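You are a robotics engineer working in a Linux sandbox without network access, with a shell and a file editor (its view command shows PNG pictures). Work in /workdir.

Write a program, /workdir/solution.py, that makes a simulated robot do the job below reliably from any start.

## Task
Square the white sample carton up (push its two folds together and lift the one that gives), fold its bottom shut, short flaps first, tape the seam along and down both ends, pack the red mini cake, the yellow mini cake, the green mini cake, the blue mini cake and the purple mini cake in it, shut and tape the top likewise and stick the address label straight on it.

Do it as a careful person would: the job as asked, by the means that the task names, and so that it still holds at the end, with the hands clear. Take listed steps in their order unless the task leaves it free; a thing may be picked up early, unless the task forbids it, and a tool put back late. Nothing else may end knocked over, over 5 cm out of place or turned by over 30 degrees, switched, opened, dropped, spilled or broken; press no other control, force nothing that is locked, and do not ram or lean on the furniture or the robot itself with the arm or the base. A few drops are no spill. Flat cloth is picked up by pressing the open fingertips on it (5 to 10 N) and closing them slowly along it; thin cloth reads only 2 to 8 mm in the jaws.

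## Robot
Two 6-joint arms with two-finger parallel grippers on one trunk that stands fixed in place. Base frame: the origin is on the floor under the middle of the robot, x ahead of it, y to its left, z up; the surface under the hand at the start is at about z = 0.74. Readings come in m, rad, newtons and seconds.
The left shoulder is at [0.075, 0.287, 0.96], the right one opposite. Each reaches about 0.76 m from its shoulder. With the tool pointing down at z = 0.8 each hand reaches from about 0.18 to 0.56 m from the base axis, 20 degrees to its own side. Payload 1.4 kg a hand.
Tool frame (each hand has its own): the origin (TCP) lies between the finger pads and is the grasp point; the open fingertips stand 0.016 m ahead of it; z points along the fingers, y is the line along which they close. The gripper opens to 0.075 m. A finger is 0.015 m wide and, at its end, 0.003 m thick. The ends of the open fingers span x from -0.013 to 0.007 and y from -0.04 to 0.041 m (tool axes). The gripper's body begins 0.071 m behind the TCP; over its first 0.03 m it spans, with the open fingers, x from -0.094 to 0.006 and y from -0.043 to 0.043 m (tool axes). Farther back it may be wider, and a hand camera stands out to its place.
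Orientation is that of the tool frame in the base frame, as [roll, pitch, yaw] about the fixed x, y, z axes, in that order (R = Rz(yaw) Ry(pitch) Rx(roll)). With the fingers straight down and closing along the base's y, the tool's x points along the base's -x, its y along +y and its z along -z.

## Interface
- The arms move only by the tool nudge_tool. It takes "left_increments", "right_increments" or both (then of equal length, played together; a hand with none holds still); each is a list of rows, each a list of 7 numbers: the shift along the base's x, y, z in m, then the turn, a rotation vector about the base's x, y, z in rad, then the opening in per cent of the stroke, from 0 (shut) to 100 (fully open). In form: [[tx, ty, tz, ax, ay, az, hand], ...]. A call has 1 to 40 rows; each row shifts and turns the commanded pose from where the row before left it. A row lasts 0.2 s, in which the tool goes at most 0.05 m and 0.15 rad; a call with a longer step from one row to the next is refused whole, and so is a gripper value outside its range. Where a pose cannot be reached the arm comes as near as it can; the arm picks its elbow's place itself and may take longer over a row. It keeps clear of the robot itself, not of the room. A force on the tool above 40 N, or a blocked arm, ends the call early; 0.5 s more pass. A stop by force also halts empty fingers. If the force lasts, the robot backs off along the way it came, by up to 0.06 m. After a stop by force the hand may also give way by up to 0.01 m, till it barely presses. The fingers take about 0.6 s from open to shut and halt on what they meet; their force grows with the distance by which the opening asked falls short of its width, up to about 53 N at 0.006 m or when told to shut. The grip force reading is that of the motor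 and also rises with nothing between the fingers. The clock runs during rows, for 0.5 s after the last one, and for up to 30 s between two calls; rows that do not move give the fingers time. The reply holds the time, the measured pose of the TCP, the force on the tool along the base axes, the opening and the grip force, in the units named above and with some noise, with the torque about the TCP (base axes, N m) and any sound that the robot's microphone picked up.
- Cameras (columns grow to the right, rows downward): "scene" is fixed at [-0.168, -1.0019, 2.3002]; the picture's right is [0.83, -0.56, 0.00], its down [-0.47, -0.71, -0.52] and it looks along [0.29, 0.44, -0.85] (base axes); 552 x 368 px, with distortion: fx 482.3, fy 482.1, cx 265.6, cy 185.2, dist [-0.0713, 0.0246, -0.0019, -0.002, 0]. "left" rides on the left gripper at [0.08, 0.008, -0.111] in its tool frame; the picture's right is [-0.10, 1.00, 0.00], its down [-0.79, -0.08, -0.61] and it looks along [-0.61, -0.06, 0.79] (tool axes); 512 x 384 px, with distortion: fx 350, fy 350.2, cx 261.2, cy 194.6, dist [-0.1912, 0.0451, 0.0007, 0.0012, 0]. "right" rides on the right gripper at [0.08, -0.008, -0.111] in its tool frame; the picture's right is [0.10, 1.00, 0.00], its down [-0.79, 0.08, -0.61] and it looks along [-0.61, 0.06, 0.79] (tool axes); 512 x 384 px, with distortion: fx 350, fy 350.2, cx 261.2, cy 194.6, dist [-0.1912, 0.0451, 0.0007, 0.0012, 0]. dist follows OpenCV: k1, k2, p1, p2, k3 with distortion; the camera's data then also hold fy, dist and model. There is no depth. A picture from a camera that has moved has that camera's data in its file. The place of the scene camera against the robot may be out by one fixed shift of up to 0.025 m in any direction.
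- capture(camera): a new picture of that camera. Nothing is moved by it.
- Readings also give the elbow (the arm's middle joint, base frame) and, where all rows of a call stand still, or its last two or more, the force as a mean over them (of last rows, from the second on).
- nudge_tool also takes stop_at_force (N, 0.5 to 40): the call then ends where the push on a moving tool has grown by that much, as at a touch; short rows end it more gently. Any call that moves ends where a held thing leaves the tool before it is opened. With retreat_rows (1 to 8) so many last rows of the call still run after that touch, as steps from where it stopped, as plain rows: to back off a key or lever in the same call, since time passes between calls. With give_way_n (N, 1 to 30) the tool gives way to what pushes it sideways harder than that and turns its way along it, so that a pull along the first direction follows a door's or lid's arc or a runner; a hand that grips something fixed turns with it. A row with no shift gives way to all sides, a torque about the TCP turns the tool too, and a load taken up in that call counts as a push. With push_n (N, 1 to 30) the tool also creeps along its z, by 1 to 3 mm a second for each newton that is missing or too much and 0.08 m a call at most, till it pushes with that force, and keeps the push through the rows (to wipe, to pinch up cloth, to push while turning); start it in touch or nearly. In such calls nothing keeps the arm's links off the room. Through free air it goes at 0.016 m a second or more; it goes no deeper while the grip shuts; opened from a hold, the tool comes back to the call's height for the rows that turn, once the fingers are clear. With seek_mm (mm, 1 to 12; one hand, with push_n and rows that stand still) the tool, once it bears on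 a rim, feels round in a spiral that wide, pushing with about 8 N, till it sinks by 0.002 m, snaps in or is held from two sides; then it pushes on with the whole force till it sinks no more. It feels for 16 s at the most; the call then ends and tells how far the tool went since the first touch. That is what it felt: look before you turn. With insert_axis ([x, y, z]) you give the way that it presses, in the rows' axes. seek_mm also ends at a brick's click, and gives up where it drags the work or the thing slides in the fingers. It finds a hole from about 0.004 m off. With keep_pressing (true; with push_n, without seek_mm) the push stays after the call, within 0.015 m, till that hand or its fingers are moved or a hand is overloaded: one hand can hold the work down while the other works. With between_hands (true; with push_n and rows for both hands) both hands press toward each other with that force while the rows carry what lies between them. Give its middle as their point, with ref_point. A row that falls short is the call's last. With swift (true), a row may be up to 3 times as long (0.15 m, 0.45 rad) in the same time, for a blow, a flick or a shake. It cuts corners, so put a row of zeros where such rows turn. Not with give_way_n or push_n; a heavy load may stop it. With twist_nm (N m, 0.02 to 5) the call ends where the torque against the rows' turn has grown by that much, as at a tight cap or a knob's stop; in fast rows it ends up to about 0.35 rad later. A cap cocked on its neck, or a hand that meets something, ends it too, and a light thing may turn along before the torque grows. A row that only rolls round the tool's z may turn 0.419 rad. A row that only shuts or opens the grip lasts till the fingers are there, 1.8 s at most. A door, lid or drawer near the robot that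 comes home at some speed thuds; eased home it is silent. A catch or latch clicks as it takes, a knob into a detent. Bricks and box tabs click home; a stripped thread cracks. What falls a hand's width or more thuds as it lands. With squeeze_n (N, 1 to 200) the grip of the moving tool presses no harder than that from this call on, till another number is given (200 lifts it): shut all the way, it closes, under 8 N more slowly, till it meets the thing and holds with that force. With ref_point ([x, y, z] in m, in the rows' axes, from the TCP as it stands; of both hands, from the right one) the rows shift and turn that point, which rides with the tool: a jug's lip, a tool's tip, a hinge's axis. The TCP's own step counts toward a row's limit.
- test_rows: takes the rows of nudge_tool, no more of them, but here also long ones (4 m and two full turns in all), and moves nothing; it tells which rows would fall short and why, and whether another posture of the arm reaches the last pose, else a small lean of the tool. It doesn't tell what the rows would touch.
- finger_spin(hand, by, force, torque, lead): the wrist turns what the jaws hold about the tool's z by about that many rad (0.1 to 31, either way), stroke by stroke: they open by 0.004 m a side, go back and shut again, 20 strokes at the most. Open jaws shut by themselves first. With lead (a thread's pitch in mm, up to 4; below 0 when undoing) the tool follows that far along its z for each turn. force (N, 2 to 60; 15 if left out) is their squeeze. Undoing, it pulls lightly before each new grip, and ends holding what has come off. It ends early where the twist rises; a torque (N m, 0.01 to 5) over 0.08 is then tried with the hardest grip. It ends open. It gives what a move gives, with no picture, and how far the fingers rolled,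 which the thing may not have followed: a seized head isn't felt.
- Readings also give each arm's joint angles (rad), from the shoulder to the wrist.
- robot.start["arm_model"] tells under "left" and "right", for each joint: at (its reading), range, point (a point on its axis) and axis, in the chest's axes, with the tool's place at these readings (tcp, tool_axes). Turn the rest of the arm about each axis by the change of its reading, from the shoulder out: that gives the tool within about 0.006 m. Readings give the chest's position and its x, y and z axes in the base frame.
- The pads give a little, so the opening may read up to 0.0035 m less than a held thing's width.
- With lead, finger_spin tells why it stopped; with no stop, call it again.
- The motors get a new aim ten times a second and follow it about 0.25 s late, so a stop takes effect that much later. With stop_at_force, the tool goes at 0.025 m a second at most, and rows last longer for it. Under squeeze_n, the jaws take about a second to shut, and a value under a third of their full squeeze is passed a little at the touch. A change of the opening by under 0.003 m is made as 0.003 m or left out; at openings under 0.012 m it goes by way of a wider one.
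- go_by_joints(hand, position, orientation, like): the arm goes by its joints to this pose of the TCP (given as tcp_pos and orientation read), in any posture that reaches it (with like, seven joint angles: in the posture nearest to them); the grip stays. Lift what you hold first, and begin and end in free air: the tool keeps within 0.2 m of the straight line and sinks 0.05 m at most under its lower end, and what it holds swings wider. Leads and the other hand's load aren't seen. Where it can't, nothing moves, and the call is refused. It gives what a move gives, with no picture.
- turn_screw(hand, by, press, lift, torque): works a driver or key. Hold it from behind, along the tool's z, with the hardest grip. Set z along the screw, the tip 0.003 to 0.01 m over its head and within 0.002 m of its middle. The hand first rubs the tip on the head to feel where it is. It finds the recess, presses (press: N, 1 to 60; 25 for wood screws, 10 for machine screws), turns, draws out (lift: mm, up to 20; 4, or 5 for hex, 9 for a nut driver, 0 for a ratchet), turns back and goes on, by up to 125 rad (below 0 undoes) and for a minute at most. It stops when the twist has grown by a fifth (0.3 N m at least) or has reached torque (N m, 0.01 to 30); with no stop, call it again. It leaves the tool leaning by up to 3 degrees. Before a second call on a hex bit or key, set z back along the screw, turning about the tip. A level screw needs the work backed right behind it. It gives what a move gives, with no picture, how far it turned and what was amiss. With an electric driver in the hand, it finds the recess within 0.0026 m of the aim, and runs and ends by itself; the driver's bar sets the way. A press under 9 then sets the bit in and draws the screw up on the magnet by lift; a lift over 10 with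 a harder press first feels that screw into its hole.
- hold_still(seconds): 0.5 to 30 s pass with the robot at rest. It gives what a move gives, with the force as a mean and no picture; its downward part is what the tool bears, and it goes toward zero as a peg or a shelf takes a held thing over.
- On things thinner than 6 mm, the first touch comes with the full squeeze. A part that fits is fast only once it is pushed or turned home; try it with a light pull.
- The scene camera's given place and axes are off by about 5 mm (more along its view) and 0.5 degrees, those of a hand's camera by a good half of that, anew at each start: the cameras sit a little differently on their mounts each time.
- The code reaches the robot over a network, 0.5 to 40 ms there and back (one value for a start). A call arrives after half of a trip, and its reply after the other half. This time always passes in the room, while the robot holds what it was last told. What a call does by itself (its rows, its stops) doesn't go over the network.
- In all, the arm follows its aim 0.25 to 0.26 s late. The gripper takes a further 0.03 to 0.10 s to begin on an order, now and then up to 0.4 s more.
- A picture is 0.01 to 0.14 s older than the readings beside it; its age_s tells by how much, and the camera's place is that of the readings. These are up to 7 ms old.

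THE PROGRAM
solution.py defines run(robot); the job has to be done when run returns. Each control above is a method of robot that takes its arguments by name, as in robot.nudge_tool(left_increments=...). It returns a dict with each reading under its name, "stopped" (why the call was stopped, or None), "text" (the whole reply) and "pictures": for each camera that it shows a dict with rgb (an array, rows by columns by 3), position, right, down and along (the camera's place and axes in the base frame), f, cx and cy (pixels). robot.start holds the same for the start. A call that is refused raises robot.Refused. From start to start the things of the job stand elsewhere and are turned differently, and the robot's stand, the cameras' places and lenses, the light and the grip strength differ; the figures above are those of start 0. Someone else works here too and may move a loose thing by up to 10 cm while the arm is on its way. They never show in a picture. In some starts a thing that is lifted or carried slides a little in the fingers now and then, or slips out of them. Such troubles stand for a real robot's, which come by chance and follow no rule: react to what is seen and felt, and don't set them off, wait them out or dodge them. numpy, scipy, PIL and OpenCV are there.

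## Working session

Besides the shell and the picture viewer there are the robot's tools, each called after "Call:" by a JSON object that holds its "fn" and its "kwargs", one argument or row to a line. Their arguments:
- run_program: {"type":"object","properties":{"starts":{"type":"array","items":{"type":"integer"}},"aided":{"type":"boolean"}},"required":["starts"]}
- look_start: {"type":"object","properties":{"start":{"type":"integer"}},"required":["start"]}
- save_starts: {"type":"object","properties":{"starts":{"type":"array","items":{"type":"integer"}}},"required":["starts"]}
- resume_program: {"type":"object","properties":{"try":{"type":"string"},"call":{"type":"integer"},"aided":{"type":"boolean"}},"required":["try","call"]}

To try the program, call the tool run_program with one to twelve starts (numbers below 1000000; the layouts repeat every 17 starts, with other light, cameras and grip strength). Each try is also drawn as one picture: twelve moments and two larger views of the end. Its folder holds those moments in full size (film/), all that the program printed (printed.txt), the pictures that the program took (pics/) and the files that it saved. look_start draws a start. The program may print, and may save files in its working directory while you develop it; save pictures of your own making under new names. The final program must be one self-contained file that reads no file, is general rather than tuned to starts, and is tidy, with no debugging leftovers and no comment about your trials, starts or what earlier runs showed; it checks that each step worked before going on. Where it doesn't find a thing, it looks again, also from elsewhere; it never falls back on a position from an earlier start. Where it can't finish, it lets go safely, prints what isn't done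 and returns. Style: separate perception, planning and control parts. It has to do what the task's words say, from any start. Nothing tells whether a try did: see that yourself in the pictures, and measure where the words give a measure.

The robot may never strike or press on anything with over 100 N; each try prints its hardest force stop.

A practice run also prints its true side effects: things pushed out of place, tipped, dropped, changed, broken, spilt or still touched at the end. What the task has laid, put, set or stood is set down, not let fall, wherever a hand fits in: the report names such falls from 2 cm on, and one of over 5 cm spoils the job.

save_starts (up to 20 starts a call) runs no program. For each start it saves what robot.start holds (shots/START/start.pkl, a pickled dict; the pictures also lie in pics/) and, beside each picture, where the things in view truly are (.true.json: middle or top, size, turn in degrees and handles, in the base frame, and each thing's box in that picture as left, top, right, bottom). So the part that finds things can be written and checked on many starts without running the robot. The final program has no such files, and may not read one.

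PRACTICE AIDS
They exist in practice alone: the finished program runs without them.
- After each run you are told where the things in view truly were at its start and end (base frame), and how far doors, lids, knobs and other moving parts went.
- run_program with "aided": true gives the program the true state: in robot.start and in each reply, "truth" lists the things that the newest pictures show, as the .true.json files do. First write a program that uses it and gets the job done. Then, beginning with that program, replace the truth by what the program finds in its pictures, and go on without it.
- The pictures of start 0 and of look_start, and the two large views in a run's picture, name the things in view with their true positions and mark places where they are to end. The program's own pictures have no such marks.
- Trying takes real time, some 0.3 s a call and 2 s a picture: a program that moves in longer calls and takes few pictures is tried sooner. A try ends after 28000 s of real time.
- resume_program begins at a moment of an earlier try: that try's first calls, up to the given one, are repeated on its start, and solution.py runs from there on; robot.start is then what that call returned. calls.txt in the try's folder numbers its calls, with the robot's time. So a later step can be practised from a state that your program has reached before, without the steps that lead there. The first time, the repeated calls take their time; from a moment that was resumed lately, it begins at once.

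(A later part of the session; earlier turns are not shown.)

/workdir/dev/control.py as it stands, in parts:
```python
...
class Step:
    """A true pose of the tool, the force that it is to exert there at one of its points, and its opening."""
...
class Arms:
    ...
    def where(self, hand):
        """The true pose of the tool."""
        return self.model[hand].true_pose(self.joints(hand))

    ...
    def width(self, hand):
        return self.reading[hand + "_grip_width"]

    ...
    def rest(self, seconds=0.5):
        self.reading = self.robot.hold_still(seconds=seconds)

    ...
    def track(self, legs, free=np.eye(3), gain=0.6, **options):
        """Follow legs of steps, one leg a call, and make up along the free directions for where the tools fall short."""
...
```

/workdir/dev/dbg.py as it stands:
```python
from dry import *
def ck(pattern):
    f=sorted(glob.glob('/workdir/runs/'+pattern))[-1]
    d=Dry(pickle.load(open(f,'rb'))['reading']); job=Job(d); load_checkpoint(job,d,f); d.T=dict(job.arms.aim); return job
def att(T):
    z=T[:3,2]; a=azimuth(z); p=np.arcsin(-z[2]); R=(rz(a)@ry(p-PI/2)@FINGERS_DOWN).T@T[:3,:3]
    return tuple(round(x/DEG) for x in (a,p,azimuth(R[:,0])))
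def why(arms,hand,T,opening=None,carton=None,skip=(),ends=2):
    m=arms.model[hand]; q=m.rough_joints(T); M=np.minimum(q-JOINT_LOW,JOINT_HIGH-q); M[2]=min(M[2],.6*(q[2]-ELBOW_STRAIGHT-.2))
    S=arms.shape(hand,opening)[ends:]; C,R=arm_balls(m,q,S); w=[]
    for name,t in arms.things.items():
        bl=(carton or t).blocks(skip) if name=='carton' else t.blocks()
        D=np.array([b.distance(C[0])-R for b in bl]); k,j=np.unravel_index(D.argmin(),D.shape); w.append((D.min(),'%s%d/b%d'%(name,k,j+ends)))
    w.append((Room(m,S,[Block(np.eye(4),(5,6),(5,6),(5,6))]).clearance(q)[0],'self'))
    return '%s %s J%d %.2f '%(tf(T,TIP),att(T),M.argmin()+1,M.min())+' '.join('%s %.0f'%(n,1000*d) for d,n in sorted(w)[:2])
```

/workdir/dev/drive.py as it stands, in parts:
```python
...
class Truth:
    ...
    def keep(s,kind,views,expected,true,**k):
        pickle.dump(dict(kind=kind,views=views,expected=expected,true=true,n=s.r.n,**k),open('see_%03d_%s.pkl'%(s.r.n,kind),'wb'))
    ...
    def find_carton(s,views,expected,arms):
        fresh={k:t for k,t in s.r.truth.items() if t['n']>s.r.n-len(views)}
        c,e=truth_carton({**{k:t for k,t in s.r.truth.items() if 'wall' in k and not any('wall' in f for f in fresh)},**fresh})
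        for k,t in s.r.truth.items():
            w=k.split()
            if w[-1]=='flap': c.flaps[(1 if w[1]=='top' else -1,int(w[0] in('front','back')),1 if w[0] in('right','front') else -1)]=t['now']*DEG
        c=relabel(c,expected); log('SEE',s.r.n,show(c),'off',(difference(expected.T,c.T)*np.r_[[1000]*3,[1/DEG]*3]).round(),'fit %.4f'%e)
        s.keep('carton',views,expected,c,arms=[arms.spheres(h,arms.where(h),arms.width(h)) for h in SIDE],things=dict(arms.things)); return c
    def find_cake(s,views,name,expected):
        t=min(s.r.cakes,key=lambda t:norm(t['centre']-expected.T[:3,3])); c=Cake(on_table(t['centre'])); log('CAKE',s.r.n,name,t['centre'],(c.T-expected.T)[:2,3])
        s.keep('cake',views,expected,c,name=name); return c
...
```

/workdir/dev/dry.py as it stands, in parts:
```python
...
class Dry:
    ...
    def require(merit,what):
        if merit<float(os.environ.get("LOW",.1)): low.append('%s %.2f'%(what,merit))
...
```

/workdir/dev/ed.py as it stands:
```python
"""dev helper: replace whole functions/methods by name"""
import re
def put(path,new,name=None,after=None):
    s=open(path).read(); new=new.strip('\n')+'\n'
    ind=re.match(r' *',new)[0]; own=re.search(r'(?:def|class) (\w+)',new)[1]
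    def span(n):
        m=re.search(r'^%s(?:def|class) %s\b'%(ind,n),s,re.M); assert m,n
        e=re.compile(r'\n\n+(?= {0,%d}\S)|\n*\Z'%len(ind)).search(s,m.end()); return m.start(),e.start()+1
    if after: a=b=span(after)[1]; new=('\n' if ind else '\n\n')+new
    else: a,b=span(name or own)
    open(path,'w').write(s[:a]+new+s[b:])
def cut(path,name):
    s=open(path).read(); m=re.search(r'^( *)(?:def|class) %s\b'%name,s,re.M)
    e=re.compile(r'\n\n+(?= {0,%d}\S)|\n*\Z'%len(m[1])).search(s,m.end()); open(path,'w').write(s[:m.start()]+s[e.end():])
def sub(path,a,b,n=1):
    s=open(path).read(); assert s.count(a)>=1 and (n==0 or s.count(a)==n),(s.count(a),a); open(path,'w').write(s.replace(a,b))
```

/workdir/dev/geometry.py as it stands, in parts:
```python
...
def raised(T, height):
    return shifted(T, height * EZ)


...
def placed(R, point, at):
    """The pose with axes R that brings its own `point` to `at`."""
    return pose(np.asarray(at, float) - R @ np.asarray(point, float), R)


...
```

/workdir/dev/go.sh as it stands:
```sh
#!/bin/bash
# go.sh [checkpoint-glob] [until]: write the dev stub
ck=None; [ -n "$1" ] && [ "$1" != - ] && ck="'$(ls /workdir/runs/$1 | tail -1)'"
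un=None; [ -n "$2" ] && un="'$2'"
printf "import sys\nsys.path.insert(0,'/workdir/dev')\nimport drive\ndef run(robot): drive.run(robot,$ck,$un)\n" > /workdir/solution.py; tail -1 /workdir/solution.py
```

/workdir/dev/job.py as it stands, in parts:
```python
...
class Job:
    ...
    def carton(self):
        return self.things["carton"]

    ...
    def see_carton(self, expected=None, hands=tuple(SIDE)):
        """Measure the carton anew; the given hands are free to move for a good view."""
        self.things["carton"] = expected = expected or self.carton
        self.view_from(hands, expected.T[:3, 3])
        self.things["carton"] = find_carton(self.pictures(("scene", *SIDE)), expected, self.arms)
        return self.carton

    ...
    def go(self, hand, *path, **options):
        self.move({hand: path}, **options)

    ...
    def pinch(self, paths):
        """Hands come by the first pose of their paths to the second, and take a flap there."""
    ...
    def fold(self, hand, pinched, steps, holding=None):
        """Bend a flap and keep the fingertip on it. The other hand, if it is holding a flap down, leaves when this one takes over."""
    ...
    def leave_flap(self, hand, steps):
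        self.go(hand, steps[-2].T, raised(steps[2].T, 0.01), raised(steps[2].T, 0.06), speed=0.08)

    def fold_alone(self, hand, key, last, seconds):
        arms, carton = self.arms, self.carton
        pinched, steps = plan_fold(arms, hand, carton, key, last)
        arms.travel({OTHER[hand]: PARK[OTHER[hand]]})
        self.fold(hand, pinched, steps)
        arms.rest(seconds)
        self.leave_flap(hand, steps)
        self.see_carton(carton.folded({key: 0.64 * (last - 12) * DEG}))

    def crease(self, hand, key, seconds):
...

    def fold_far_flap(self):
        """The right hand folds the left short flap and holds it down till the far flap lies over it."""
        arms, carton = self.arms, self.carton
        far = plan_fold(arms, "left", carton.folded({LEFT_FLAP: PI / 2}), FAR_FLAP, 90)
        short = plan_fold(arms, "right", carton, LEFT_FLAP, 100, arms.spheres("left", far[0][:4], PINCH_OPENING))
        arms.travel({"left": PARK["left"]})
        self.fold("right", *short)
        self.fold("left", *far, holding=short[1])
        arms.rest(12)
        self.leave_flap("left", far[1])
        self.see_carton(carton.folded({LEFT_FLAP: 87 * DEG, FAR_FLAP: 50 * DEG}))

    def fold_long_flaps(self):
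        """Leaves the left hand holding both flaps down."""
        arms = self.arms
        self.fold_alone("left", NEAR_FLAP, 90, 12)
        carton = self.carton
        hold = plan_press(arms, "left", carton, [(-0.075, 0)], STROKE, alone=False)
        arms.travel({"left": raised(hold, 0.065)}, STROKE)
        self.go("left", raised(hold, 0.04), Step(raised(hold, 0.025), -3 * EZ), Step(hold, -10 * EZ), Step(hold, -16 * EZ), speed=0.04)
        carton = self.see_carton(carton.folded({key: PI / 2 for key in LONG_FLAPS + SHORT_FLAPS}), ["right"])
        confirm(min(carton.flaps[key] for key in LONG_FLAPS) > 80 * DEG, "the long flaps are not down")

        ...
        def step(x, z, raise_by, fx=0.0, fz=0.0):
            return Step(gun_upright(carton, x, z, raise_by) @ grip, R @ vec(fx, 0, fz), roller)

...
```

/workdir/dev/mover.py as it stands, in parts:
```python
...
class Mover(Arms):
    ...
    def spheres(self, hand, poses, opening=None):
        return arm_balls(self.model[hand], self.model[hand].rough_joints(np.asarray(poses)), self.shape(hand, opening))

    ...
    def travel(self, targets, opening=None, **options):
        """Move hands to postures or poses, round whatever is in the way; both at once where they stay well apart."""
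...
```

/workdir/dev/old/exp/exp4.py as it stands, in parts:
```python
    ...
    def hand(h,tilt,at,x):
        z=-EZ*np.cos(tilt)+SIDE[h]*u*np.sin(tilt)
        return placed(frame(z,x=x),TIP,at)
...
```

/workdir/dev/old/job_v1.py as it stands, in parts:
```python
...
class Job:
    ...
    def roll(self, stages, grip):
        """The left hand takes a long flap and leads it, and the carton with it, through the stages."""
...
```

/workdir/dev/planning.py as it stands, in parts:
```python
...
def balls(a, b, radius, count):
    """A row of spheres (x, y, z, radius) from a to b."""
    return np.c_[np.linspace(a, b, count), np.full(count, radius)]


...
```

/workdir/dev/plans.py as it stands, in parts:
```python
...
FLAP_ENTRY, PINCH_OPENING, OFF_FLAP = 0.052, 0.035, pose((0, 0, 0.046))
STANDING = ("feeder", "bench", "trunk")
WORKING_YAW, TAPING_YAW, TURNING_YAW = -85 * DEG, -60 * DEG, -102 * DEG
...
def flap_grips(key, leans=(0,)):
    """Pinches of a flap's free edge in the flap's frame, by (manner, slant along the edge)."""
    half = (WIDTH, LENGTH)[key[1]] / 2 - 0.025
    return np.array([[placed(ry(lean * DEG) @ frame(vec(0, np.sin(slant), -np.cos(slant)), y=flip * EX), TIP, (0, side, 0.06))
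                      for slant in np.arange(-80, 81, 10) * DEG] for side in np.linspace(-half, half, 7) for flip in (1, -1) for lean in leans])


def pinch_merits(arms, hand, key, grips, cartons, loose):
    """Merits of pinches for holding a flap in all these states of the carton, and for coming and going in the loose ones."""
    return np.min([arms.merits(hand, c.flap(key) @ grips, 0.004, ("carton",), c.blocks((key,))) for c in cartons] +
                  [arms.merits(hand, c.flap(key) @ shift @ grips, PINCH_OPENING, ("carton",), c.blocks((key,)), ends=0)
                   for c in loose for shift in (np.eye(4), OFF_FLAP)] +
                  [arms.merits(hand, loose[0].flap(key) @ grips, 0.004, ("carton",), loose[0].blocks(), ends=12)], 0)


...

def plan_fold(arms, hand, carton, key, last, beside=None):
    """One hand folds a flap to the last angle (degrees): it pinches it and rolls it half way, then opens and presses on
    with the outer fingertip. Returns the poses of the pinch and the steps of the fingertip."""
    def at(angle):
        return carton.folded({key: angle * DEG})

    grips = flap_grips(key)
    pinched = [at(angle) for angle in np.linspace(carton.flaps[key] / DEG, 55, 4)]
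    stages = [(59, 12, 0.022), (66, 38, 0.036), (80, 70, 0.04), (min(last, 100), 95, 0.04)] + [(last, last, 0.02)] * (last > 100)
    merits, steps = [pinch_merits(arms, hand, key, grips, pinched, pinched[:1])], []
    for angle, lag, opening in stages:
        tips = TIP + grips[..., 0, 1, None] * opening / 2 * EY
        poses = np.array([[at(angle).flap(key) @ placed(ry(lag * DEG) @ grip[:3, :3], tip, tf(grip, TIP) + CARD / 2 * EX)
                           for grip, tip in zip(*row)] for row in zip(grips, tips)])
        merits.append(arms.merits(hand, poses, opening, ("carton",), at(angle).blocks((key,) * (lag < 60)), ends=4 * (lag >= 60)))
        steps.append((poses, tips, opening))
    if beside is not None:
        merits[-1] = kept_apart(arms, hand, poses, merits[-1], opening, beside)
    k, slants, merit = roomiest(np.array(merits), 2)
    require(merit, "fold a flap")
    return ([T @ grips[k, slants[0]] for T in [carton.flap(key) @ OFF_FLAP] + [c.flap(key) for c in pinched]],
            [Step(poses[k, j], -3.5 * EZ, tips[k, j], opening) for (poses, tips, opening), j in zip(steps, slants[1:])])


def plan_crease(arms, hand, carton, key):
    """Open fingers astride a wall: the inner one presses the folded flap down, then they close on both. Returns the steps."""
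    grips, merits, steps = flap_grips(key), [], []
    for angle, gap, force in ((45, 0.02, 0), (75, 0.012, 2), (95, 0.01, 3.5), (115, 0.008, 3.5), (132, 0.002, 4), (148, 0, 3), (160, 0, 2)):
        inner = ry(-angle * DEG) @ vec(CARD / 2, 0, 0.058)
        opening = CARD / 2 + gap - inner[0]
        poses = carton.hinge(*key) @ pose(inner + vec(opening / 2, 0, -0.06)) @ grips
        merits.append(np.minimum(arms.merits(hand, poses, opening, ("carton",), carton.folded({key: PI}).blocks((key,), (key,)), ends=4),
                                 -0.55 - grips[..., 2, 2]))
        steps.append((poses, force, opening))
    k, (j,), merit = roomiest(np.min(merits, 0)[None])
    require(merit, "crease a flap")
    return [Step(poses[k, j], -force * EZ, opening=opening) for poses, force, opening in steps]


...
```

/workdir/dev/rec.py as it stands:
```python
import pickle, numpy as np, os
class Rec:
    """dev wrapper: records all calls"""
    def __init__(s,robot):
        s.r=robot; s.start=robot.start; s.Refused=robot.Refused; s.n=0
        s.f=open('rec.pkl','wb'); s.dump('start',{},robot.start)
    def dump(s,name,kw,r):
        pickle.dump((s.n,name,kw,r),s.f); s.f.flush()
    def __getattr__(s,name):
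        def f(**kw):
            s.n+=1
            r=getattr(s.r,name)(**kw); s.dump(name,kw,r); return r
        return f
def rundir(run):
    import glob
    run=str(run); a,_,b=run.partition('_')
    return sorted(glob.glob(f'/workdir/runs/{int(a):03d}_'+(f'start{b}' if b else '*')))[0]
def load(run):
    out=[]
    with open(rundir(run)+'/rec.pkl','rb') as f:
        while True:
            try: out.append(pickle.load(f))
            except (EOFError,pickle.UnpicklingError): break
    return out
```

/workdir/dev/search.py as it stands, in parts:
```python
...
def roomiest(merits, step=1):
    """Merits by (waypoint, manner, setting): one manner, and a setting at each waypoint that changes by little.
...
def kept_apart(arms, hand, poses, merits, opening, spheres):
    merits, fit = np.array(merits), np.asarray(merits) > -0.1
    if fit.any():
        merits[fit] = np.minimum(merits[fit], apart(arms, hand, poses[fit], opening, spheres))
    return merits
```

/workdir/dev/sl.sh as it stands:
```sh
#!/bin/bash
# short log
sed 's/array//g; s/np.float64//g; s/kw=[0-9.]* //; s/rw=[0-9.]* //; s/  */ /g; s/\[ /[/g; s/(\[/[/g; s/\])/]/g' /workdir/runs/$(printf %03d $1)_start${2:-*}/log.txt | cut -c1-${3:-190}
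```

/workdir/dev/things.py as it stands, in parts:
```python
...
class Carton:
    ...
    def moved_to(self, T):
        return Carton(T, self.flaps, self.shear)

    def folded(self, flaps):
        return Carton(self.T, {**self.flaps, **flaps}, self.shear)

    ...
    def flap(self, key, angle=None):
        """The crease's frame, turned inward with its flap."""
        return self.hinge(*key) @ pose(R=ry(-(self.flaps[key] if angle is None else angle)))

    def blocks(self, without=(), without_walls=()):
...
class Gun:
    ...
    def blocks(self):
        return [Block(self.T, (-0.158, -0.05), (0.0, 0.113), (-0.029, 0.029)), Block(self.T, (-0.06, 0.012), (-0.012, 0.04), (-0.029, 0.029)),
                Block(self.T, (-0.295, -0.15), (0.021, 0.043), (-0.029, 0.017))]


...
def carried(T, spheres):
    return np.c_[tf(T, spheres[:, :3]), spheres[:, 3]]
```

View /workdir/runs/053_start3/film.png

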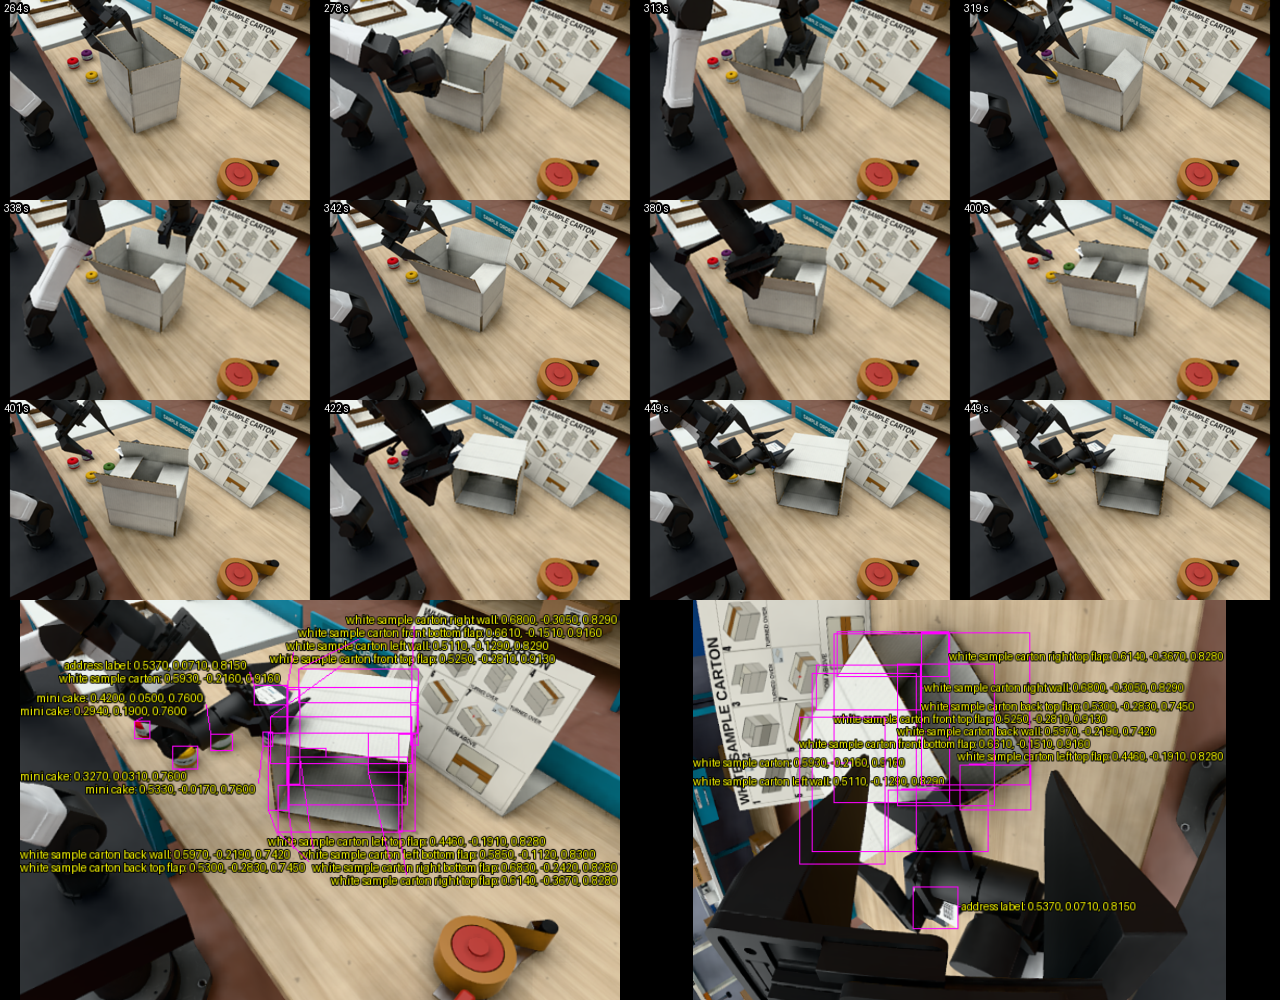

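```bash
cd /workdir/dev && python trace.py 53_3 205 237 | sed 's/l\[[^]]*\] w[0-9]* //; s/z\[-\?0\. -\?0\. 1\.\]//'
```

```text
205 r*[524 -312 960] w60 [0.432 -0.234 0.876] yaw -59.3  shear -0.1 LRNF 0 57 -28 -28 / 1 0 1 2 x^0
206 r*[523 -312 961] w60 [0.432 -0.234 0.876] yaw -59.3  shear -0.1 LRNF 0 57 -28 -28 / 1 0 1 2 x^0
207 r*[526 -310 968] w60 [0.432 -0.234 0.876] yaw -59.3  shear -0.1 LRNF 0 57 -28 -28 / 1 0 1 2 x^0
208 r*[519 -300 939] w70 [0.431 -0.233 0.876] yaw -59.4  shear -0.1 LRNF 0 76 -28 -28 / 1 0 1 2 x^0
209 r*[517 -299 919] w70 [0.431 -0.233 0.876] yaw -59.4  shear -0.1 LRNF 0 94 -28 -28 / 1 0 1 1 x^0
210 r*[518 -298 903] w63 [0.431 -0.234 0.876] yaw -59.6  shear 0.8 LRNF 0 112 -28 -28 / 1 0 1 1 x^0
211 r*[519 -298 894] w48 [0.432 -0.235 0.876] yaw -59.5  shear 1.0 LRNF 0 124 -28 -28 / 1 0 1 1 x^0
212 r*[522 -302 887] w34 [0.43 -0.231 0.876] yaw -59.0  shear 0.6 LRNF 0 139 -28 -28 / 1 0 1 2 x^0
213 r*[525 -304 874] w23 [0.429 -0.229 0.876] yaw -58.7  shear 1.1 LRNF 0 158 -28 -28 / 1 0 1 2 x^0
214 r*[526 -305 870] w23 [0.43 -0.23 0.876] yaw -58.8  shear 1.3 LRNF 0 159 -28 -28 / 1 0 1 2 x^0
215 r[526 -305 870] w23 [0.43 -0.23 0.876] yaw -58.8  shear 1.3 LRNF 0 159 -28 -28 / 1 0 1 2 x^0
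216 r*[524 -309 998] w62 [0.434 -0.241 0.876] yaw -60.8  shear 2.3 LRNF 0 100 -28 -28 / 1 0 1 1 x^0
217 l*[364 -22 1034] w75 r*[306 -346 1088] w74 [0.433 -0.24 0.876] yaw -60.8  shear 2.3 LRNF 0 100 -28 -28 / 1 0 1 1 x^-0
218 r[306 -346 1088] w74 [0.433 -0.24 0.876] yaw -60.8  shear 2.3 LRNF 0 100 -28 -28 / 1 0 1 1 x^-0
222 l*[275 405 1053] w75 r[306 -346 1088] w74 [0.433 -0.241 0.876] yaw -60.8  shear 2.3 LRNF 0 100 -28 -28 / 1 0 1 1 x^0
223 r*[428 -109 1030] w35 [0.434 -0.24 0.876] yaw -60.8  shear 2.3 LRNF 0 100 -28 -28 / 1 0 1 1 x^-0
224 r*[430 -107 980] w35 [0.434 -0.24 0.876] yaw -60.8  shear 2.3 LRNF 0 100 -28 -28 / 1 0 1 1 x^-0
225 r*[429 -108 982] w35 [0.434 -0.24 0.876] yaw -60.8  shear 2.3 LRNF 0 100 -28 -28 / 1 0 1 1 x^-0
226 r*[430 -107 982] w2 [0.434 -0.242 0.876] yaw -61.1  shear 2.3 LRNF 0 100 -28 -28 / 1 0 1 1 x^-0
227 r*[446 -141 971] w2 [0.434 -0.244 0.876] yaw -61.2  shear 2.3 LRNF 35 94 -28 -28 / 1 0 1 1 x^-0
228 r*[453 -153 958] w2 [0.434 -0.243 0.876] yaw -61.6  shear 2.2 LRNF 53 93 -28 -28 / 1 0 1 2 x^-0
229 r*[455 -157 949] w23 [0.434 -0.243 0.876] yaw -61.6  shear 2.1 LRNF 52 93 -28 -28 / 1 0 1 2 x^-0
230 r*[458 -164 945] w36 [0.434 -0.243 0.876] yaw -61.6  shear 2.1 LRNF 56 93 -28 -28 / 1 0 1 2 x^-0
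231 r*[463 -174 926] w40 [0.434 -0.243 0.876] yaw -61.6  shear 2.1 LRNF 84 93 -28 -28 / 1 0 1 2 x^-0
232 r*[463 -174 911] w40 [0.434 -0.243 0.876] yaw -61.6  shear 2.1 LRNF 102 93 -28 -28 / 1 0 1 2 x^-0
233 r*[464 -175 911] w40 [0.434 -0.243 0.876] yaw -61.6  shear 2.1 LRNF 102 93 -28 -28 / 1 0 1 2 x^-0
234 l*[507 -89 1020] w35 r[464 -175 911] w40 [0.434 -0.243 0.876] yaw -61.6  shear 2.1 LRNF 102 93 -28 -28 / 1 0 1 2 x^-0
235 l*[490 -103 970] w35 r[463 -174 911] w40 [0.434 -0.243 0.876] yaw -61.6  shear 2.1 LRNF 102 93 -28 -28 / 1 0 1 2 x^-0
236 l*[489 -103 981] w35 r[463 -174 911] w40 [0.434 -0.243 0.876] yaw -61.6  shear 2.1 LRNF 102 93 -28 -28 / 1 0 1 2 x^-0
237 l*[488 -104 982] w3 r[463 -174 911] w40 [0.434 -0.243 0.876] yaw -61.5  shear 2.3 LRNF 102 93 -28 -28 / 1 0 1 2 x^-0
```

```bash
cd /workdir/dev && cat > /tmp/e.py <<'E'
from ed import *
put('plans.py','''def plan_fold(arms, hand, carton, key, last, beside=None):
    """One hand folds a flap to the last angle (degrees): it pinches it and rolls it most of the way, then opens and presses on
    with the outer fingertip. Returns the poses of the pinch and the steps of the fingertip."""
    def at(angle):
        return carton.folded({key: angle * DEG})

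    grips, rolled, force = flap_grips(key), ROLLED[key[1]], (3.5, 5.5)[key[1]]
    pinched = [at(angle) for angle in (carton.flaps[key] / DEG, 12, 26, 45, rolled)]
    stages = [(rolled + 7, 12, 0.02), (rolled + 13, 38, 0.034), (rolled / 2 + 54, 70, 0.04), (last, 95, 0.04)]
    merits, steps = [pinch_merits(arms, hand, key, grips, pinched, pinched[:1])], []
    for angle, lag, opening in stages:
        tips = TIP + grips[..., 0, 1, None] * opening / 2 * EY
        poses = np.array([[at(angle).flap(key) @ placed(ry(lag * DEG) @ grip[:3, :3], tip, tf(grip, TIP) + CARD / 2 * EX)
                           for grip, tip in zip(*row)] for row in zip(grips, tips)])
        merits.append(arms.merits(hand, poses, opening, ("carton",), at(angle).blocks((key,) * (lag < 60)), ends=4))
        steps.append((poses, tips, opening))
    if beside is not None:
        merits[-1] = kept_apart(arms, hand, poses, merits[-1], opening, beside)
    k, slants, merit = roomiest(np.array(merits), 2)
    require(merit, "fold a flap")
    print(key,tf(grips[k,0],TIP),k%2,np.array(slants)*10-80,[round(m[k,j],2) for m,j in zip(merits,slants)])
    return ([T @ grips[k, slants[0]] for T in [carton.flap(key) @ OFF_FLAP] + [c.flap(key) for c in pinched]],
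            [Step(poses[k, j], -force * EZ, tips[k, j], opening) for (poses, tips, opening), j in zip(steps, slants[1:])])
''')
sub('plans.py','STANDING = (','ROLLED = [58, 66]\nSTANDING = (')
E
PYTHONPATH=. python /tmp/e.py; cat > /tmp/t.py <<'E'
from dbg import *
import plans
plans.require=lambda *a:0
j=ck('053_start3/ck_221*'); a=j.arms
for dz in (0,-.0843):
  for r in (55,62,68,74):
    plans.ROLLED[:]=r,r; print('dz',dz,'r',r)
    c=j.carton.moved_to(raised(j.carton.T,dz)); a.things['carton']=c
    plan_fold(a,'right',c.folded({RIGHT_FLAP:0}),RIGHT_FLAP,100)
    far=plan_fold(a,'left',c.folded({LEFT_FLAP:PI/2}),FAR_FLAP,90)
    C,R=a.spheres('left',far[0][:4],PINCH_OPENING)
    edge=carried(c.flap(FAR_FLAP,30*DEG),balls((0,-.12,.08),(0,.12,.08),.012,13))
    plan_fold(a,'right',c,LEFT_FLAP,100,(np.concatenate([C,np.tile(edge[:,:3],(4,1,1))],1),np.r_[R,edge[:,3]]))
    plan_fold(a,'left',c.folded({LEFT_FLAP:PI/2,FAR_FLAP:50*DEG}),NEAR_FLAP,90)
E
PYTHONPATH=. python /tmp/t.py | sed 's/np.float64//g'
```

```text
Traceback (most recent call last):
  File "/tmp/t.py", line 1, in <module>
    from dbg import *
  File "/workdir/dev/dbg.py", line 1, in <module>
    from dry import *
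  File "/workdir/dev/dry.py", line 2, in <module>
    from drive import *
  File "/workdir/dev/drive.py", line 3, in <module>
    import job as J
  File "/workdir/dev/job.py", line 1, in <module>
    from finders import *
  File "/workdir/dev/finders.py", line 1, in <module>
    from plans import *
  File "/workdir/dev/plans.py", line 1, in <module>
    from mover import *
  File "/workdir/dev/mover.py", line 1, in <module>
    from search import *
  File "/workdir/dev/search.py", line 1, in <module>
    from things import *
  File "/workdir/dev/things.py", line 1, in <module>
    from planning import *
  File "/workdir/dev/planning.py", line 1, in <module>
    from survey import *
  File "/workdir/dev/survey.py", line 1, in <module>
    from control import *
  File "/workdir/dev/control.py", line 1, in <module>
    from views import *
  File "/workdir/dev/views.py", line 1, in <module>
    from geometry import *
  File "/workdir/dev/geometry.py", line 4, in <module>
    import cv2
ModuleNotFoundError: No module named 'cv2'
```

```bash
cd /workdir/dev && printf '#!/bin/bash\ncd /workdir/dev; PYTHONPATH=/workdir/dev:$PYTHONPATH python "$@" 2>&1 | sed "s/np.float64//g; s/np.int64//g"\n' > py && chmod +x py && ./py /tmp/t.py | tr -d '()' | tr -s ' '
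```

```text
dz 0 r 55
1, 0, 1 [0. 0.041 0.06 ] 1 [30 20 20 20 20] [0.24, 0.39, 0.67, 0.49, 0.58]
1, 1, 1 [0. 0.097 0.06 ] 0 [-60 -60 -50 -50 -50] [0.43, 0.44, 0.5, 0.35, 0.42]
1, 0, -1 [0. 0.062 0.06 ] 0 [-20 -20 -20 -10 -10] [0.15, 0.11, 0.33, 0.4, 0.35]
1, 1, -1 [ 0. -0.097 0.06 ] 1 [70 70 70 70 70] [0.32, 0.42, 0.38, 0.23, 0.25]
dz 0 r 62
1, 0, 1 [0. 0.062 0.06 ] 1 [40 40 30 30 30] [0.1, 0.1, 0.52, 0.46, 0.51]
1, 1, 1 [0. 0.097 0.06 ] 0 [-60 -60 -40 -40 -40] [0.36, 0.22, 0.31, 0.41, 0.46]
1, 0, -1 [ 0. -0.041 0.06 ] 0 [-20 -20 -20 -20 -10] [0.11, 0.19, 0.39, 0.49, -0.07]
1, 1, -1 [ 0. -0.097 0.06 ] 1 [70 70 60 60 60] [0.32, 0.24, 0.21, 0.25, 0.26]
dz 0 r 68
1, 0, 1 [0. 0.021 0.06 ] 1 [50 50 50 50 60] [-0.27, -0.14, -0.04, 0.03, -0.03]
1, 1, 1 [0. 0.097 0.06 ] 0 [-70 -60 -40 -40 -40] [0.38, 0.03, 0.08, 0.32, 0.46]
1, 0, -1 [ 0. -0.062 0.06 ] 0 [-30 -30 -30 -20 -20] [0.17, 0.09, 0.22, 0.49, -0.08]
1, 1, -1 [ 0. -0.097 0.06 ] 1 [80 80 80 60 60] [0.37, 0.11, 0.07, 0.2, 0.26]
dz 0 r 74
1, 0, 1 [ 0. -0.062 0.06 ] 1 [80 80 80 80 80] [-0.26, -0.18, -0.2, -0.2, -0.11]
1, 1, 1 [0. 0.097 0.06 ] 0 [-70 -80 -80 -60 -50] [0.22, -0.07, -0.08, 0.04, 0.42]
1, 0, -1 [ 0. -0.062 0.06 ] 0 [-30 -30 -30 -20 -20] [0.04, -0.04, 0.09, 0.42, -0.08]
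1, 1, -1 [ 0. -0.097 0.06 ] 1 [70 80 80 60 60] [0.26, 0.06, 0.07, 0.1, 0.26]
dz -0.0843 r 55
1, 0, 1 [0. 0.062 0.06 ] 1 [30 30 30 30 30] [0.46, 0.43, 0.66, 0.46, 0.51]
1, 1, 1 [0. 0.097 0.06 ] 0 [-50 -50 -50 -50 -50] [0.36, 0.4, 0.5, 0.35, 0.42]
1, 0, -1 [0. 0.062 0.06 ] 0 [-10 -10 -10 -10 -10] [0.23, 0.22, 0.49, 0.49, 0.33]
1, 1, -1 [ 0. -0.097 0.06 ] 1 [70 70 70 70 70] [0.32, 0.42, 0.38, 0.23, 0.25]
dz -0.0843 r 62
1, 0, 1 [0. 0.062 0.06 ] 1 [40 40 30 20 20] [0.1, 0.1, 0.28, 0.36, 0.29]
1, 1, 1 [0. 0.032 0.06 ] 0 [-60 -60 -40 -40 -40] [0.23, 0.12, 0.29, 0.36, 0.36]
1, 0, -1 [0. 0.062 0.06 ] 0 [ 0 -10 -10 -10 -20] [-0.02, -0.06, 0.29, 0.37, 0.02]
1, 1, -1 [ 0. -0.097 0.06 ] 1 [60 60 50 40 50] [0.14, 0.06, 0.05, 0.08, 0.1]
dz -0.0843 r 68
1, 0, 1 [0. 0.041 0.06 ] 1 [50 50 60 70 70] [-0.27, -0.1, -0.11, -0.15, -0.06]
1, 1, 1 [ 0. -0.065 0.06 ] 0 [-60 -60 -60 -50 -50] [-0.49, -0.38, -0.34, -0.42, -0.44]
1, 0, -1 [ 0. -0.062 0.06 ] 0 [-70 -70 -70 -70 -70] [-0.29, -0.25, -0.14, -0.12, -0.16]
1, 1, -1 [0. 0.032 0.06 ] 1 [50 50 50 40 40] [-0.39, -0.4, -0.34, -0.43, -0.39]
dz -0.0843 r 74
1, 0, 1 [ 0. -0.062 0.06 ] 0 [20 20 30 50 40] [-0.35, -0.2, -0.27, -0.31, -0.4]
1, 1, 1 [0. 0. 0.06] 0 [-70 -70 -50 -40 -40] [-1.67, -0.06, -0.11, -0.37, -0.37]
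1, 0, -1 [ 0. -0.062 0.06 ] 0 [-70 -70 -70 -70 -70] [-0.3, -0.25, -0.17, -0.17, -0.21]
1, 1, -1 [ 0. -0.032 0.06 ] 1 [50 50 40 30 30] [-1.15, -0.36, -0.38, -0.41, -0.33]
```

```bash
cd /workdir/dev && cat > /tmp/e.py <<'E'
from ed import *
import re
s=open('plans.py').read(); s=re.sub(r'    print\(key.*\n','',s); open('plans.py','w').write(s)
sub('plans.py','ROLLED = [58, 66]\n','')
sub('plans.py','grips, rolled, force = flap_grips(key), ROLLED[key[1]], (3.5, 5.5)[key[1]]','grips, (rolled, force) = flap_grips(key), (62, 5.5) if key in LONG_FLAPS else (55, 3.5)')
sub('plans.py','''    return ([T @ grips[k, slants[0]] for T in [carton.flap(key) @ OFF_FLAP] + [c.flap(key) for c in pinched]],
''','''    return ([T @ grips[k, slants[0]] for T in (carton.flap(key) @ OFF_FLAP, carton.flap(key))],
            [Step(c.flap(key) @ grips[k, slants[0]], (1 - force) * EZ) for c in pinched[1:]],
''')
sub('plans.py','Returns the poses of the pinch and the steps of the fingertip.','Returns the poses of the pinch, the steps of the roll and those of the fingertip.')
sub('plans.py','(148, 0, 3), (160, 0, 2)','(143, 0, 3), (152, 0, 2)')
put('plans.py','''def plan_trapping(arms, carton):
    """The folds of the left short flap by the right hand, which stays on it, and of the far flap over it by the left hand."""
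    far = plan_fold(arms, "left", carton.folded({LEFT_FLAP: PI / 2}), FAR_FLAP, 90)
    centres, radii = arms.spheres("left", far[0] + [step.T for step in far[1][:2]], PINCH_OPENING)
    edge = carried(carton.flap(FAR_FLAP, 30 * DEG), balls((0, -0.12, 0.08), (0, 0.12, 0.08), 0.012, 13))
    beside = np.concatenate([centres, np.tile(edge[:, :3], (len(centres), 1, 1))], 1), np.r_[radii, edge[:, 3]]
    return plan_fold(arms, "right", carton, LEFT_FLAP, 100, beside), far
''',after='plan_fold')
put('job.py','''    def fold(self, hand, pinch, roll, press, holding=None):
        """Bend a flap and keep the fingertip on it. The other hand, if it is holding a flap down, leaves when this one takes over."""
        arms = self.arms
        self.pinch({hand: pinch})
        self.go(hand, *roll[:2], speed=0.07)
        if holding:
            self.leave_flap(OTHER[hand], holding)
            arms.travel({OTHER[hand]: PARK[OTHER[hand]]})
        arms.track([{hand: [step]} for step in roll[2:] + press + press[-1:]], EZ[None], speed=0.07)
''')
put('job.py','''    def fold_alone(self, hand, key, last, seconds):
        arms, carton = self.arms, self.carton
        plan = plan_fold(arms, hand, carton, key, last)
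        arms.travel({OTHER[hand]: PARK[OTHER[hand]]})
        self.fold(hand, *plan)
        arms.rest(seconds)
        self.leave_flap(hand, plan[2])
        self.see_carton(carton.folded({key: 0.64 * (last - 12) * DEG}))
''')
put('job.py','''    def fold_far_flap(self):
        """The right hand folds the left short flap and holds it down till the far flap lies over it."""
        arms, carton = self.arms, self.carton
        short, far = plan_trapping(arms, carton)
        arms.travel({"left": PARK["left"]})
        self.fold("right", *short)
        self.fold("left", *far, holding=short[2])
        arms.rest(6)
        self.leave_flap("left", far[2])
        self.see_carton(carton.folded({LEFT_FLAP: 87 * DEG, FAR_FLAP: 50 * DEG}))
''')
sub('job.py','NEAR_FLAP, 90, 12)','NEAR_FLAP, 90, 6)')
sub('drive.py',"s.keep('carton',views,expected,c,arms=[arms.spheres(h,arms.where(h),arms.width(h)) for h in SIDE],things=dict(arms.things)); return c",
"s.keep('carton',views,expected,c,arms=[arms.spheres(h,arms.where(h),arms.width(h)) for h in SIDE],things=dict(arms.things))\n        assert c.T[:3,2]@expected.T[:3,2]>.8 and max(abs(c.flaps[k]-expected.flaps[k]) for k in c.flaps)<28*DEG,'unexpected'\n        return c")
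E
./py /tmp/e.py; LOW=.9 python dry.py /workdir/runs/053_start3/ck_221_b_short.pkl b_tape 2>&1 | sed 's/; look [0-9.]*//g' | tail -30; ./go.sh '053_start3/ck_221*' b_tape
```

```text
b_far       51s cpu 0.6 fold a flap 0.22; fold a flap 0.11
b_long      38s cpu 0.5 fold a flap 0.21; press on the carton 0.25
b_tape      85s cpu 0.9 tape the seam 0.24; take the tape gun 0.11; hold the carton 0.24
total 173 s
def run(robot): drive.run(robot,'/workdir/runs/053_start3/ck_221_b_short.pkl','b_tape')
```

Call:
{"fn": "resume_program", "kwargs": {
  "try": "053_start3",
  "call": 221,
  "aided": true
}}

```text
start 3: the program ran to its end; ended at 502 s after 97 calls; force stops 0; side effects: so carton back bottom is still touched; so gun is still touched; picture: runs/054_start3/film.png
truly, at the start (base frame, m): white sample carton middle [0.372, -0.214, 0.742], turned -88.0 degrees; mini cake middle [0.294, 0.19, 0.76], turned 18.0 degrees; white sample carton inside top [0.327, -0.216, 0.828], turned -88.0 degrees; mini cake middle [0.327, 0.031, 0.76], turned -106.0 degrees; mini cake middle [0.42, -0.016, 0.76], turned -171.0 degrees; mini cake middle [0.541, -0.087, 0.76], turned 9.0 degrees; mini cake middle [0.376, 0.221, 0.76], turned -108.0 degrees; address label middle [0.537, 0.071, 0.815], turned -88.0 degrees; white sample carton left bottom flap middle [0.28, -0.183, 0.749], turned to 0.0 degrees (shut 90.0, open 0.0); white sample carton left wall middle [0.37, -0.179, 0.749], turned to 2.0 degrees (shut 90.0, open 0.0); white sample carton front bottom flap middle [0.278, -0.218, 0.742], turned to 0.0 degrees (shut 90.0, open 0.0); white sample carton left top flap middle [0.46, -0.175, 0.749], turned to 0.0 degrees (shut 90.0, open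 0.0); white sample carton front top flap middle [0.465, -0.21, 0.742], turned to 0.0 degrees (shut 90.0, open 0.0); white sample carton back bottom flap middle [0.285, -0.388, 0.752], turned to 0.0 degrees (shut 90.0, open 0.0); white sample carton back wall middle [0.379, -0.384, 0.752], turned to 178.0 degrees (shut 90.0, open 0.0); white sample carton right bottom flap middle [0.29, -0.423, 0.745], turned to -0.0 degrees (shut 90.0, open 0.0)
truly, at the end (base frame, m): white sample carton middle [0.367, -0.285, 0.876], turned -59.0 degrees; mini cake middle [0.294, 0.19, 0.76], turned 18.0 degrees; white sample carton inside top [0.442, -0.241, 0.921], turned -59.0 degrees; mini cake middle [0.327, 0.031, 0.76], turned -106.0 degrees; mini cake middle [0.376, 0.221, 0.76], turned -108.0 degrees; address label middle [0.537, 0.071, 0.815], turned -88.0 degrees; red tape gun middle [0.334, -0.046, 1.03], turned -62.0 degrees; white sample carton left bottom flap middle [0.402, -0.177, 0.923], turned to 90.0 degrees (shut 90.0, open 0.0); white sample carton left wall middle [0.382, -0.139, 0.876], turned to 87.9 degrees (shut 90.0, open 0.0); white sample carton back bottom flap middle [0.483, -0.224, 0.927], turned to 90.3 degrees (shut 90.0, open 0.0); white sample carton back wall middle [0.52, -0.202, 0.876], turned to 92.1 degrees (shut 90.0, open 0.0); white sample carton front bottom flap middle [0.404, -0.264, 0.927], turned to 90.2 degrees (shut 90.0, open 0.0); white sample carton back top flap middle [0.519, -0.203, 0.783], turned to 1.8 degrees (shut 90.0, open 0.0); white sample carton right bottom flap middle [0.485, -0.311, 0.921], turned to 92.6 degrees (shut 90.0, open 0.0); white sample carton front top flap middle [0.367, -0.286, 0.783], turned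 to -0.1 degrees (shut 90.0, open 0.0); white sample carton right wall middle [0.506, -0.349, 0.876], turned to 87.9 degrees (shut 90.0, open 0.0)
truly, parts that move: white sample carton left bottom flap turns from 90 (shut) to 0 (open) degrees: 0 at the start, 0 to 100.4 on the way, 90 at the end; white sample carton left wall turns from 90 (shut) to 0 (open) degrees: 2 at the start, 2 to 90.5 on the way, 87.9 at the end; white sample carton front bottom flap turns from 90 (shut) to 0 (open) degrees: 0 at the start, -27.7 to 90.3 on the way, 90.2 at the end; white sample carton left top flap turns from 90 (shut) to 0 (open) degrees: 0 at the start, 0 to 0.8 on the way, 0.8 at the end; white sample carton front top flap turns from 90 (shut) to 0 (open) degrees: 0 at the start, -0.9 to 2.4 on the way, -0.1 at the end; white sample carton back bottom flap turns from 90 (shut) to 0 (open) degrees: 0 at the start, -28.3 to 90.3 on the way, 90.3 at the end; white sample carton back wall turns from 90 (shut) to 0 (open) degrees: 178 at the start, 89.5 to 178 on the way, 92.1 at the end; white sample carton right bottom flap turns from 90 (shut) to 0 (open) degrees: -0 at the start, -1.1 to 159.2 on the way, 92.6 at the end
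FAILED 315 an arm was stopped: out of reach
```

```bash
cd /workdir/dev && ./sl.sh 54 3 300 | grep -v "^ " | tail -12; python trace.py 54_3 236 247 | sed 's/ r\[[^]]*\] w[0-9]*//; s/z\[-\?0\. -\?0\. 1\.\]//; s/ \/.*//'; python trace.py 54_3 259 267 | sed 's/ r\[[^]]*\] w[0-9]*//; s/z\[-\?0\. -\?0\. 1\.\]//; s/ \/.*//'; python trace.py 54_3 296 315 | sed 's/z\[-\?0\. -\?0\. 1\.\]//; s/ \/.*x^/ /'
```

```text
TEXT 306 heard: rip
HEARD 306 rip
TEXT 307 heard: rip
HEARD 307 rip
TEXT 313 heard: snap
HEARD 313 snap
TEXT 315 right hand out of reach, approached as far as the arm can: row 4 (row 4: the arm would meet the other arm; short by 0.005 m and 0.0 rad)
Traceback (most recent call last):
geometry.Failure: an arm was stopped: out of reach

CK 315 b_long t=502
END at [0.443 -0.244 0.876] yaw -59.9 z[0.01 0. 1. ] shear 2.1 LRNF 90 93 90 90 / 1 0 0 2
236 l*[489 -103 981] w35 [0.433 -0.243 0.876] yaw -61.3  shear 2.3 LRNF 100 93 -28 -28
237 l*[487 -104 982] w2 [0.434 -0.243 0.876] yaw -61.2  shear 2.3 LRNF 100 93 -28 -28
238 l*[436 -133 981] w2 [0.435 -0.244 0.876] yaw -61.2  shear 2.3 LRNF 100 93 -28 24
239 l[438 -132 981] w2 r*[354 -232 990] w40 [0.435 -0.244 0.876] yaw -61.2  shear 2.3 LRNF 79 93 -28 24
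240 l[438 -132 981] w2 r*[249 -457 1060] w40 [0.434 -0.244 0.876] yaw -61.2  shear 2.3 LRNF 79 93 -28 24
241 l*[420 -148 988] w6 [0.421 -0.255 0.883] yaw -64.5 z[-0.06 -0.02 1.] shear 2.5 LRNF 80 93 -28 28
242 l*[416 -147 952] w3 [0.44 -0.245 0.876] yaw -60.2  shear 2.3 LRNF 87 93 -28 62
243 l*[412 -149 941] w20 [0.44 -0.245 0.876] yaw -60.2  shear 2.3 LRNF 87 93 -28 64
244 l*[408 -155 937] w35 [0.437 -0.246 0.876] yaw -60.4  shear 2.3 LRNF 87 93 -28 65
245 l*[401 -158 931] w38 [0.437 -0.246 0.876] yaw -60.4  shear 2.3 LRNF 89 93 -28 80
246 l*[401 -158 929] w39 [0.437 -0.246 0.876] yaw -60.4  shear 2.3 LRNF 90 93 -28 90
247 l*[400 -158 929] w39 [0.437 -0.246 0.876] yaw -60.4  shear 2.3 LRNF 90 93 -28 90
259 l*[282 -219 980] w2 [0.434 -0.245 0.877] yaw -58.8  shear 2.3 LRNF 86 93 -27 50
260 l*[329 -191 979] w3 [0.434 -0.246 0.877] yaw -59.9  shear 1.1 LRNF 86 93 24 48
261 l*[342 -183 967] w3 [0.434 -0.244 0.877] yaw -59.6  shear 0.5 LRNF 87 93 43 48
262 l*[352 -178 953] w2 [0.434 -0.244 0.876] yaw -59.4  shear -0.1 LRNF 88 93 60 48
263 l*[353 -175 945] w20 [0.434 -0.244 0.876] yaw -59.4  shear -0.0 LRNF 88 93 58 48
264 l*[362 -172 937] w34 [0.436 -0.243 0.876] yaw -59.1  shear 0.9 LRNF 89 93 66 46
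265 l*[368 -170 932] w41 [0.438 -0.245 0.876] yaw -59.4  shear 1.3 LRNF 89 93 79 45
266 l*[378 -167 930] w41 [0.438 -0.245 0.876] yaw -59.4  shear 1.3 LRNF 90 93 90 45
267 l*[378 -167 930] w41 [0.438 -0.245 0.876] yaw -59.4  shear 1.3 LRNF 90 93 90 45
296 l[395 -175 923] w74 r*[559 -405 1115] w22 [0.439 -0.243 0.876] yaw -61.3  shear 2.1 LRNF 90 93 90 90 0
297 l[395 -175 923] w74 r*[546 -386 1113] w22 [0.439 -0.243 0.876] yaw -61.3  shear 2.1 LRNF 90 93 90 90 0
298 l[395 -175 923] w74 r*[537 -372 1117] w22 [0.439 -0.243 0.876] yaw -61.3  shear 2.1 LRNF 90 93 90 90 0 rip
299 l[395 -175 923] w74 r*[519 -334 1122] w22 [0.439 -0.243 0.876] yaw -61.3  shear 2.1 LRNF 90 93 90 90 0 rip
300 l[395 -175 923] w74 r*[489 -279 1124] w22 [0.439 -0.243 0.876] yaw -61.3  shear 2.1 LRNF 90 93 90 90 0 rip
301 l*[402 -182 967] w75 r[489 -279 1124] w22 [0.439 -0.243 0.876] yaw -61.3  shear 2.1 LRNF 90 93 90 90 0
302 l*[451 -123 965] w0 r[489 -279 1124] w22 [0.439 -0.243 0.876] yaw -61.3  shear 2.1 LRNF 90 93 90 90 0
303 l*[444 -119 925] w0 r[489 -279 1123] w22 [0.439 -0.243 0.876] yaw -61.3  shear 2.1 LRNF 90 93 90 90 0
304 l[444 -119 925] w0 r*[457 -218 1125] w22 [0.439 -0.243 0.876] yaw -61.3  shear 2.1 LRNF 90 93 90 90 0 rip, rip
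305 l[444 -119 925] w0 r*[417 -148 1122] w22 [0.439 -0.243 0.876] yaw -61.3  shear 2.1 LRNF 90 93 90 90 0 rip
306 l[444 -119 925] w0 r*[384 -88 1115] w22 [0.439 -0.243 0.876] yaw -61.3  shear 2.1 LRNF 90 93 90 90 0 rip
307 l[444 -119 925] w0 r*[361 -46 1103] w22 [0.439 -0.243 0.876] yaw -61.3  shear 2.1 LRNF 90 93 90 90 0 rip
308 l[443 -119 925] w0 r*[341 -15 1078] w22 [0.439 -0.243 0.876] yaw -61.3  shear 2.1 LRNF 90 93 90 90 0
309 l[443 -119 925] w0 r*[336 -1 1063] w22 [0.439 -0.243 0.876] yaw -61.3  shear 2.1 LRNF 90 93 90 90 0
310 l[443 -119 925] w0 r*[329 10 1011] w22 [0.439 -0.243 0.876] yaw -61.3  shear 2.1 LRNF 90 93 90 90 0
311 l[443 -119 925] w0 r*[328 10 986] w22 [0.439 -0.243 0.876] yaw -61.3  shear 2.1 LRNF 90 93 90 90 0
312 l[443 -119 925] w0 r*[340 -15 1012] w22 [0.439 -0.243 0.876] yaw -61.3  shear 2.1 LRNF 90 93 90 90 0
313 l[443 -119 925] w0 r*[351 -35 1027] w22 [0.444 -0.244 0.876] yaw -59.5  shear 2.1 LRNF 90 93 90 90 0 snap
314 l[443 -119 925] w0 r*[328 4 1020] w22 [0.444 -0.244 0.876] yaw -59.5  shear 2.1 LRNF 90 93 90 90 0
315 l[443 -119 925] w0 r*[332 -1 1049] w22 [0.444 -0.244 0.876] yaw -59.5  shear 2.1 LRNF 90 93 90 90 0
```

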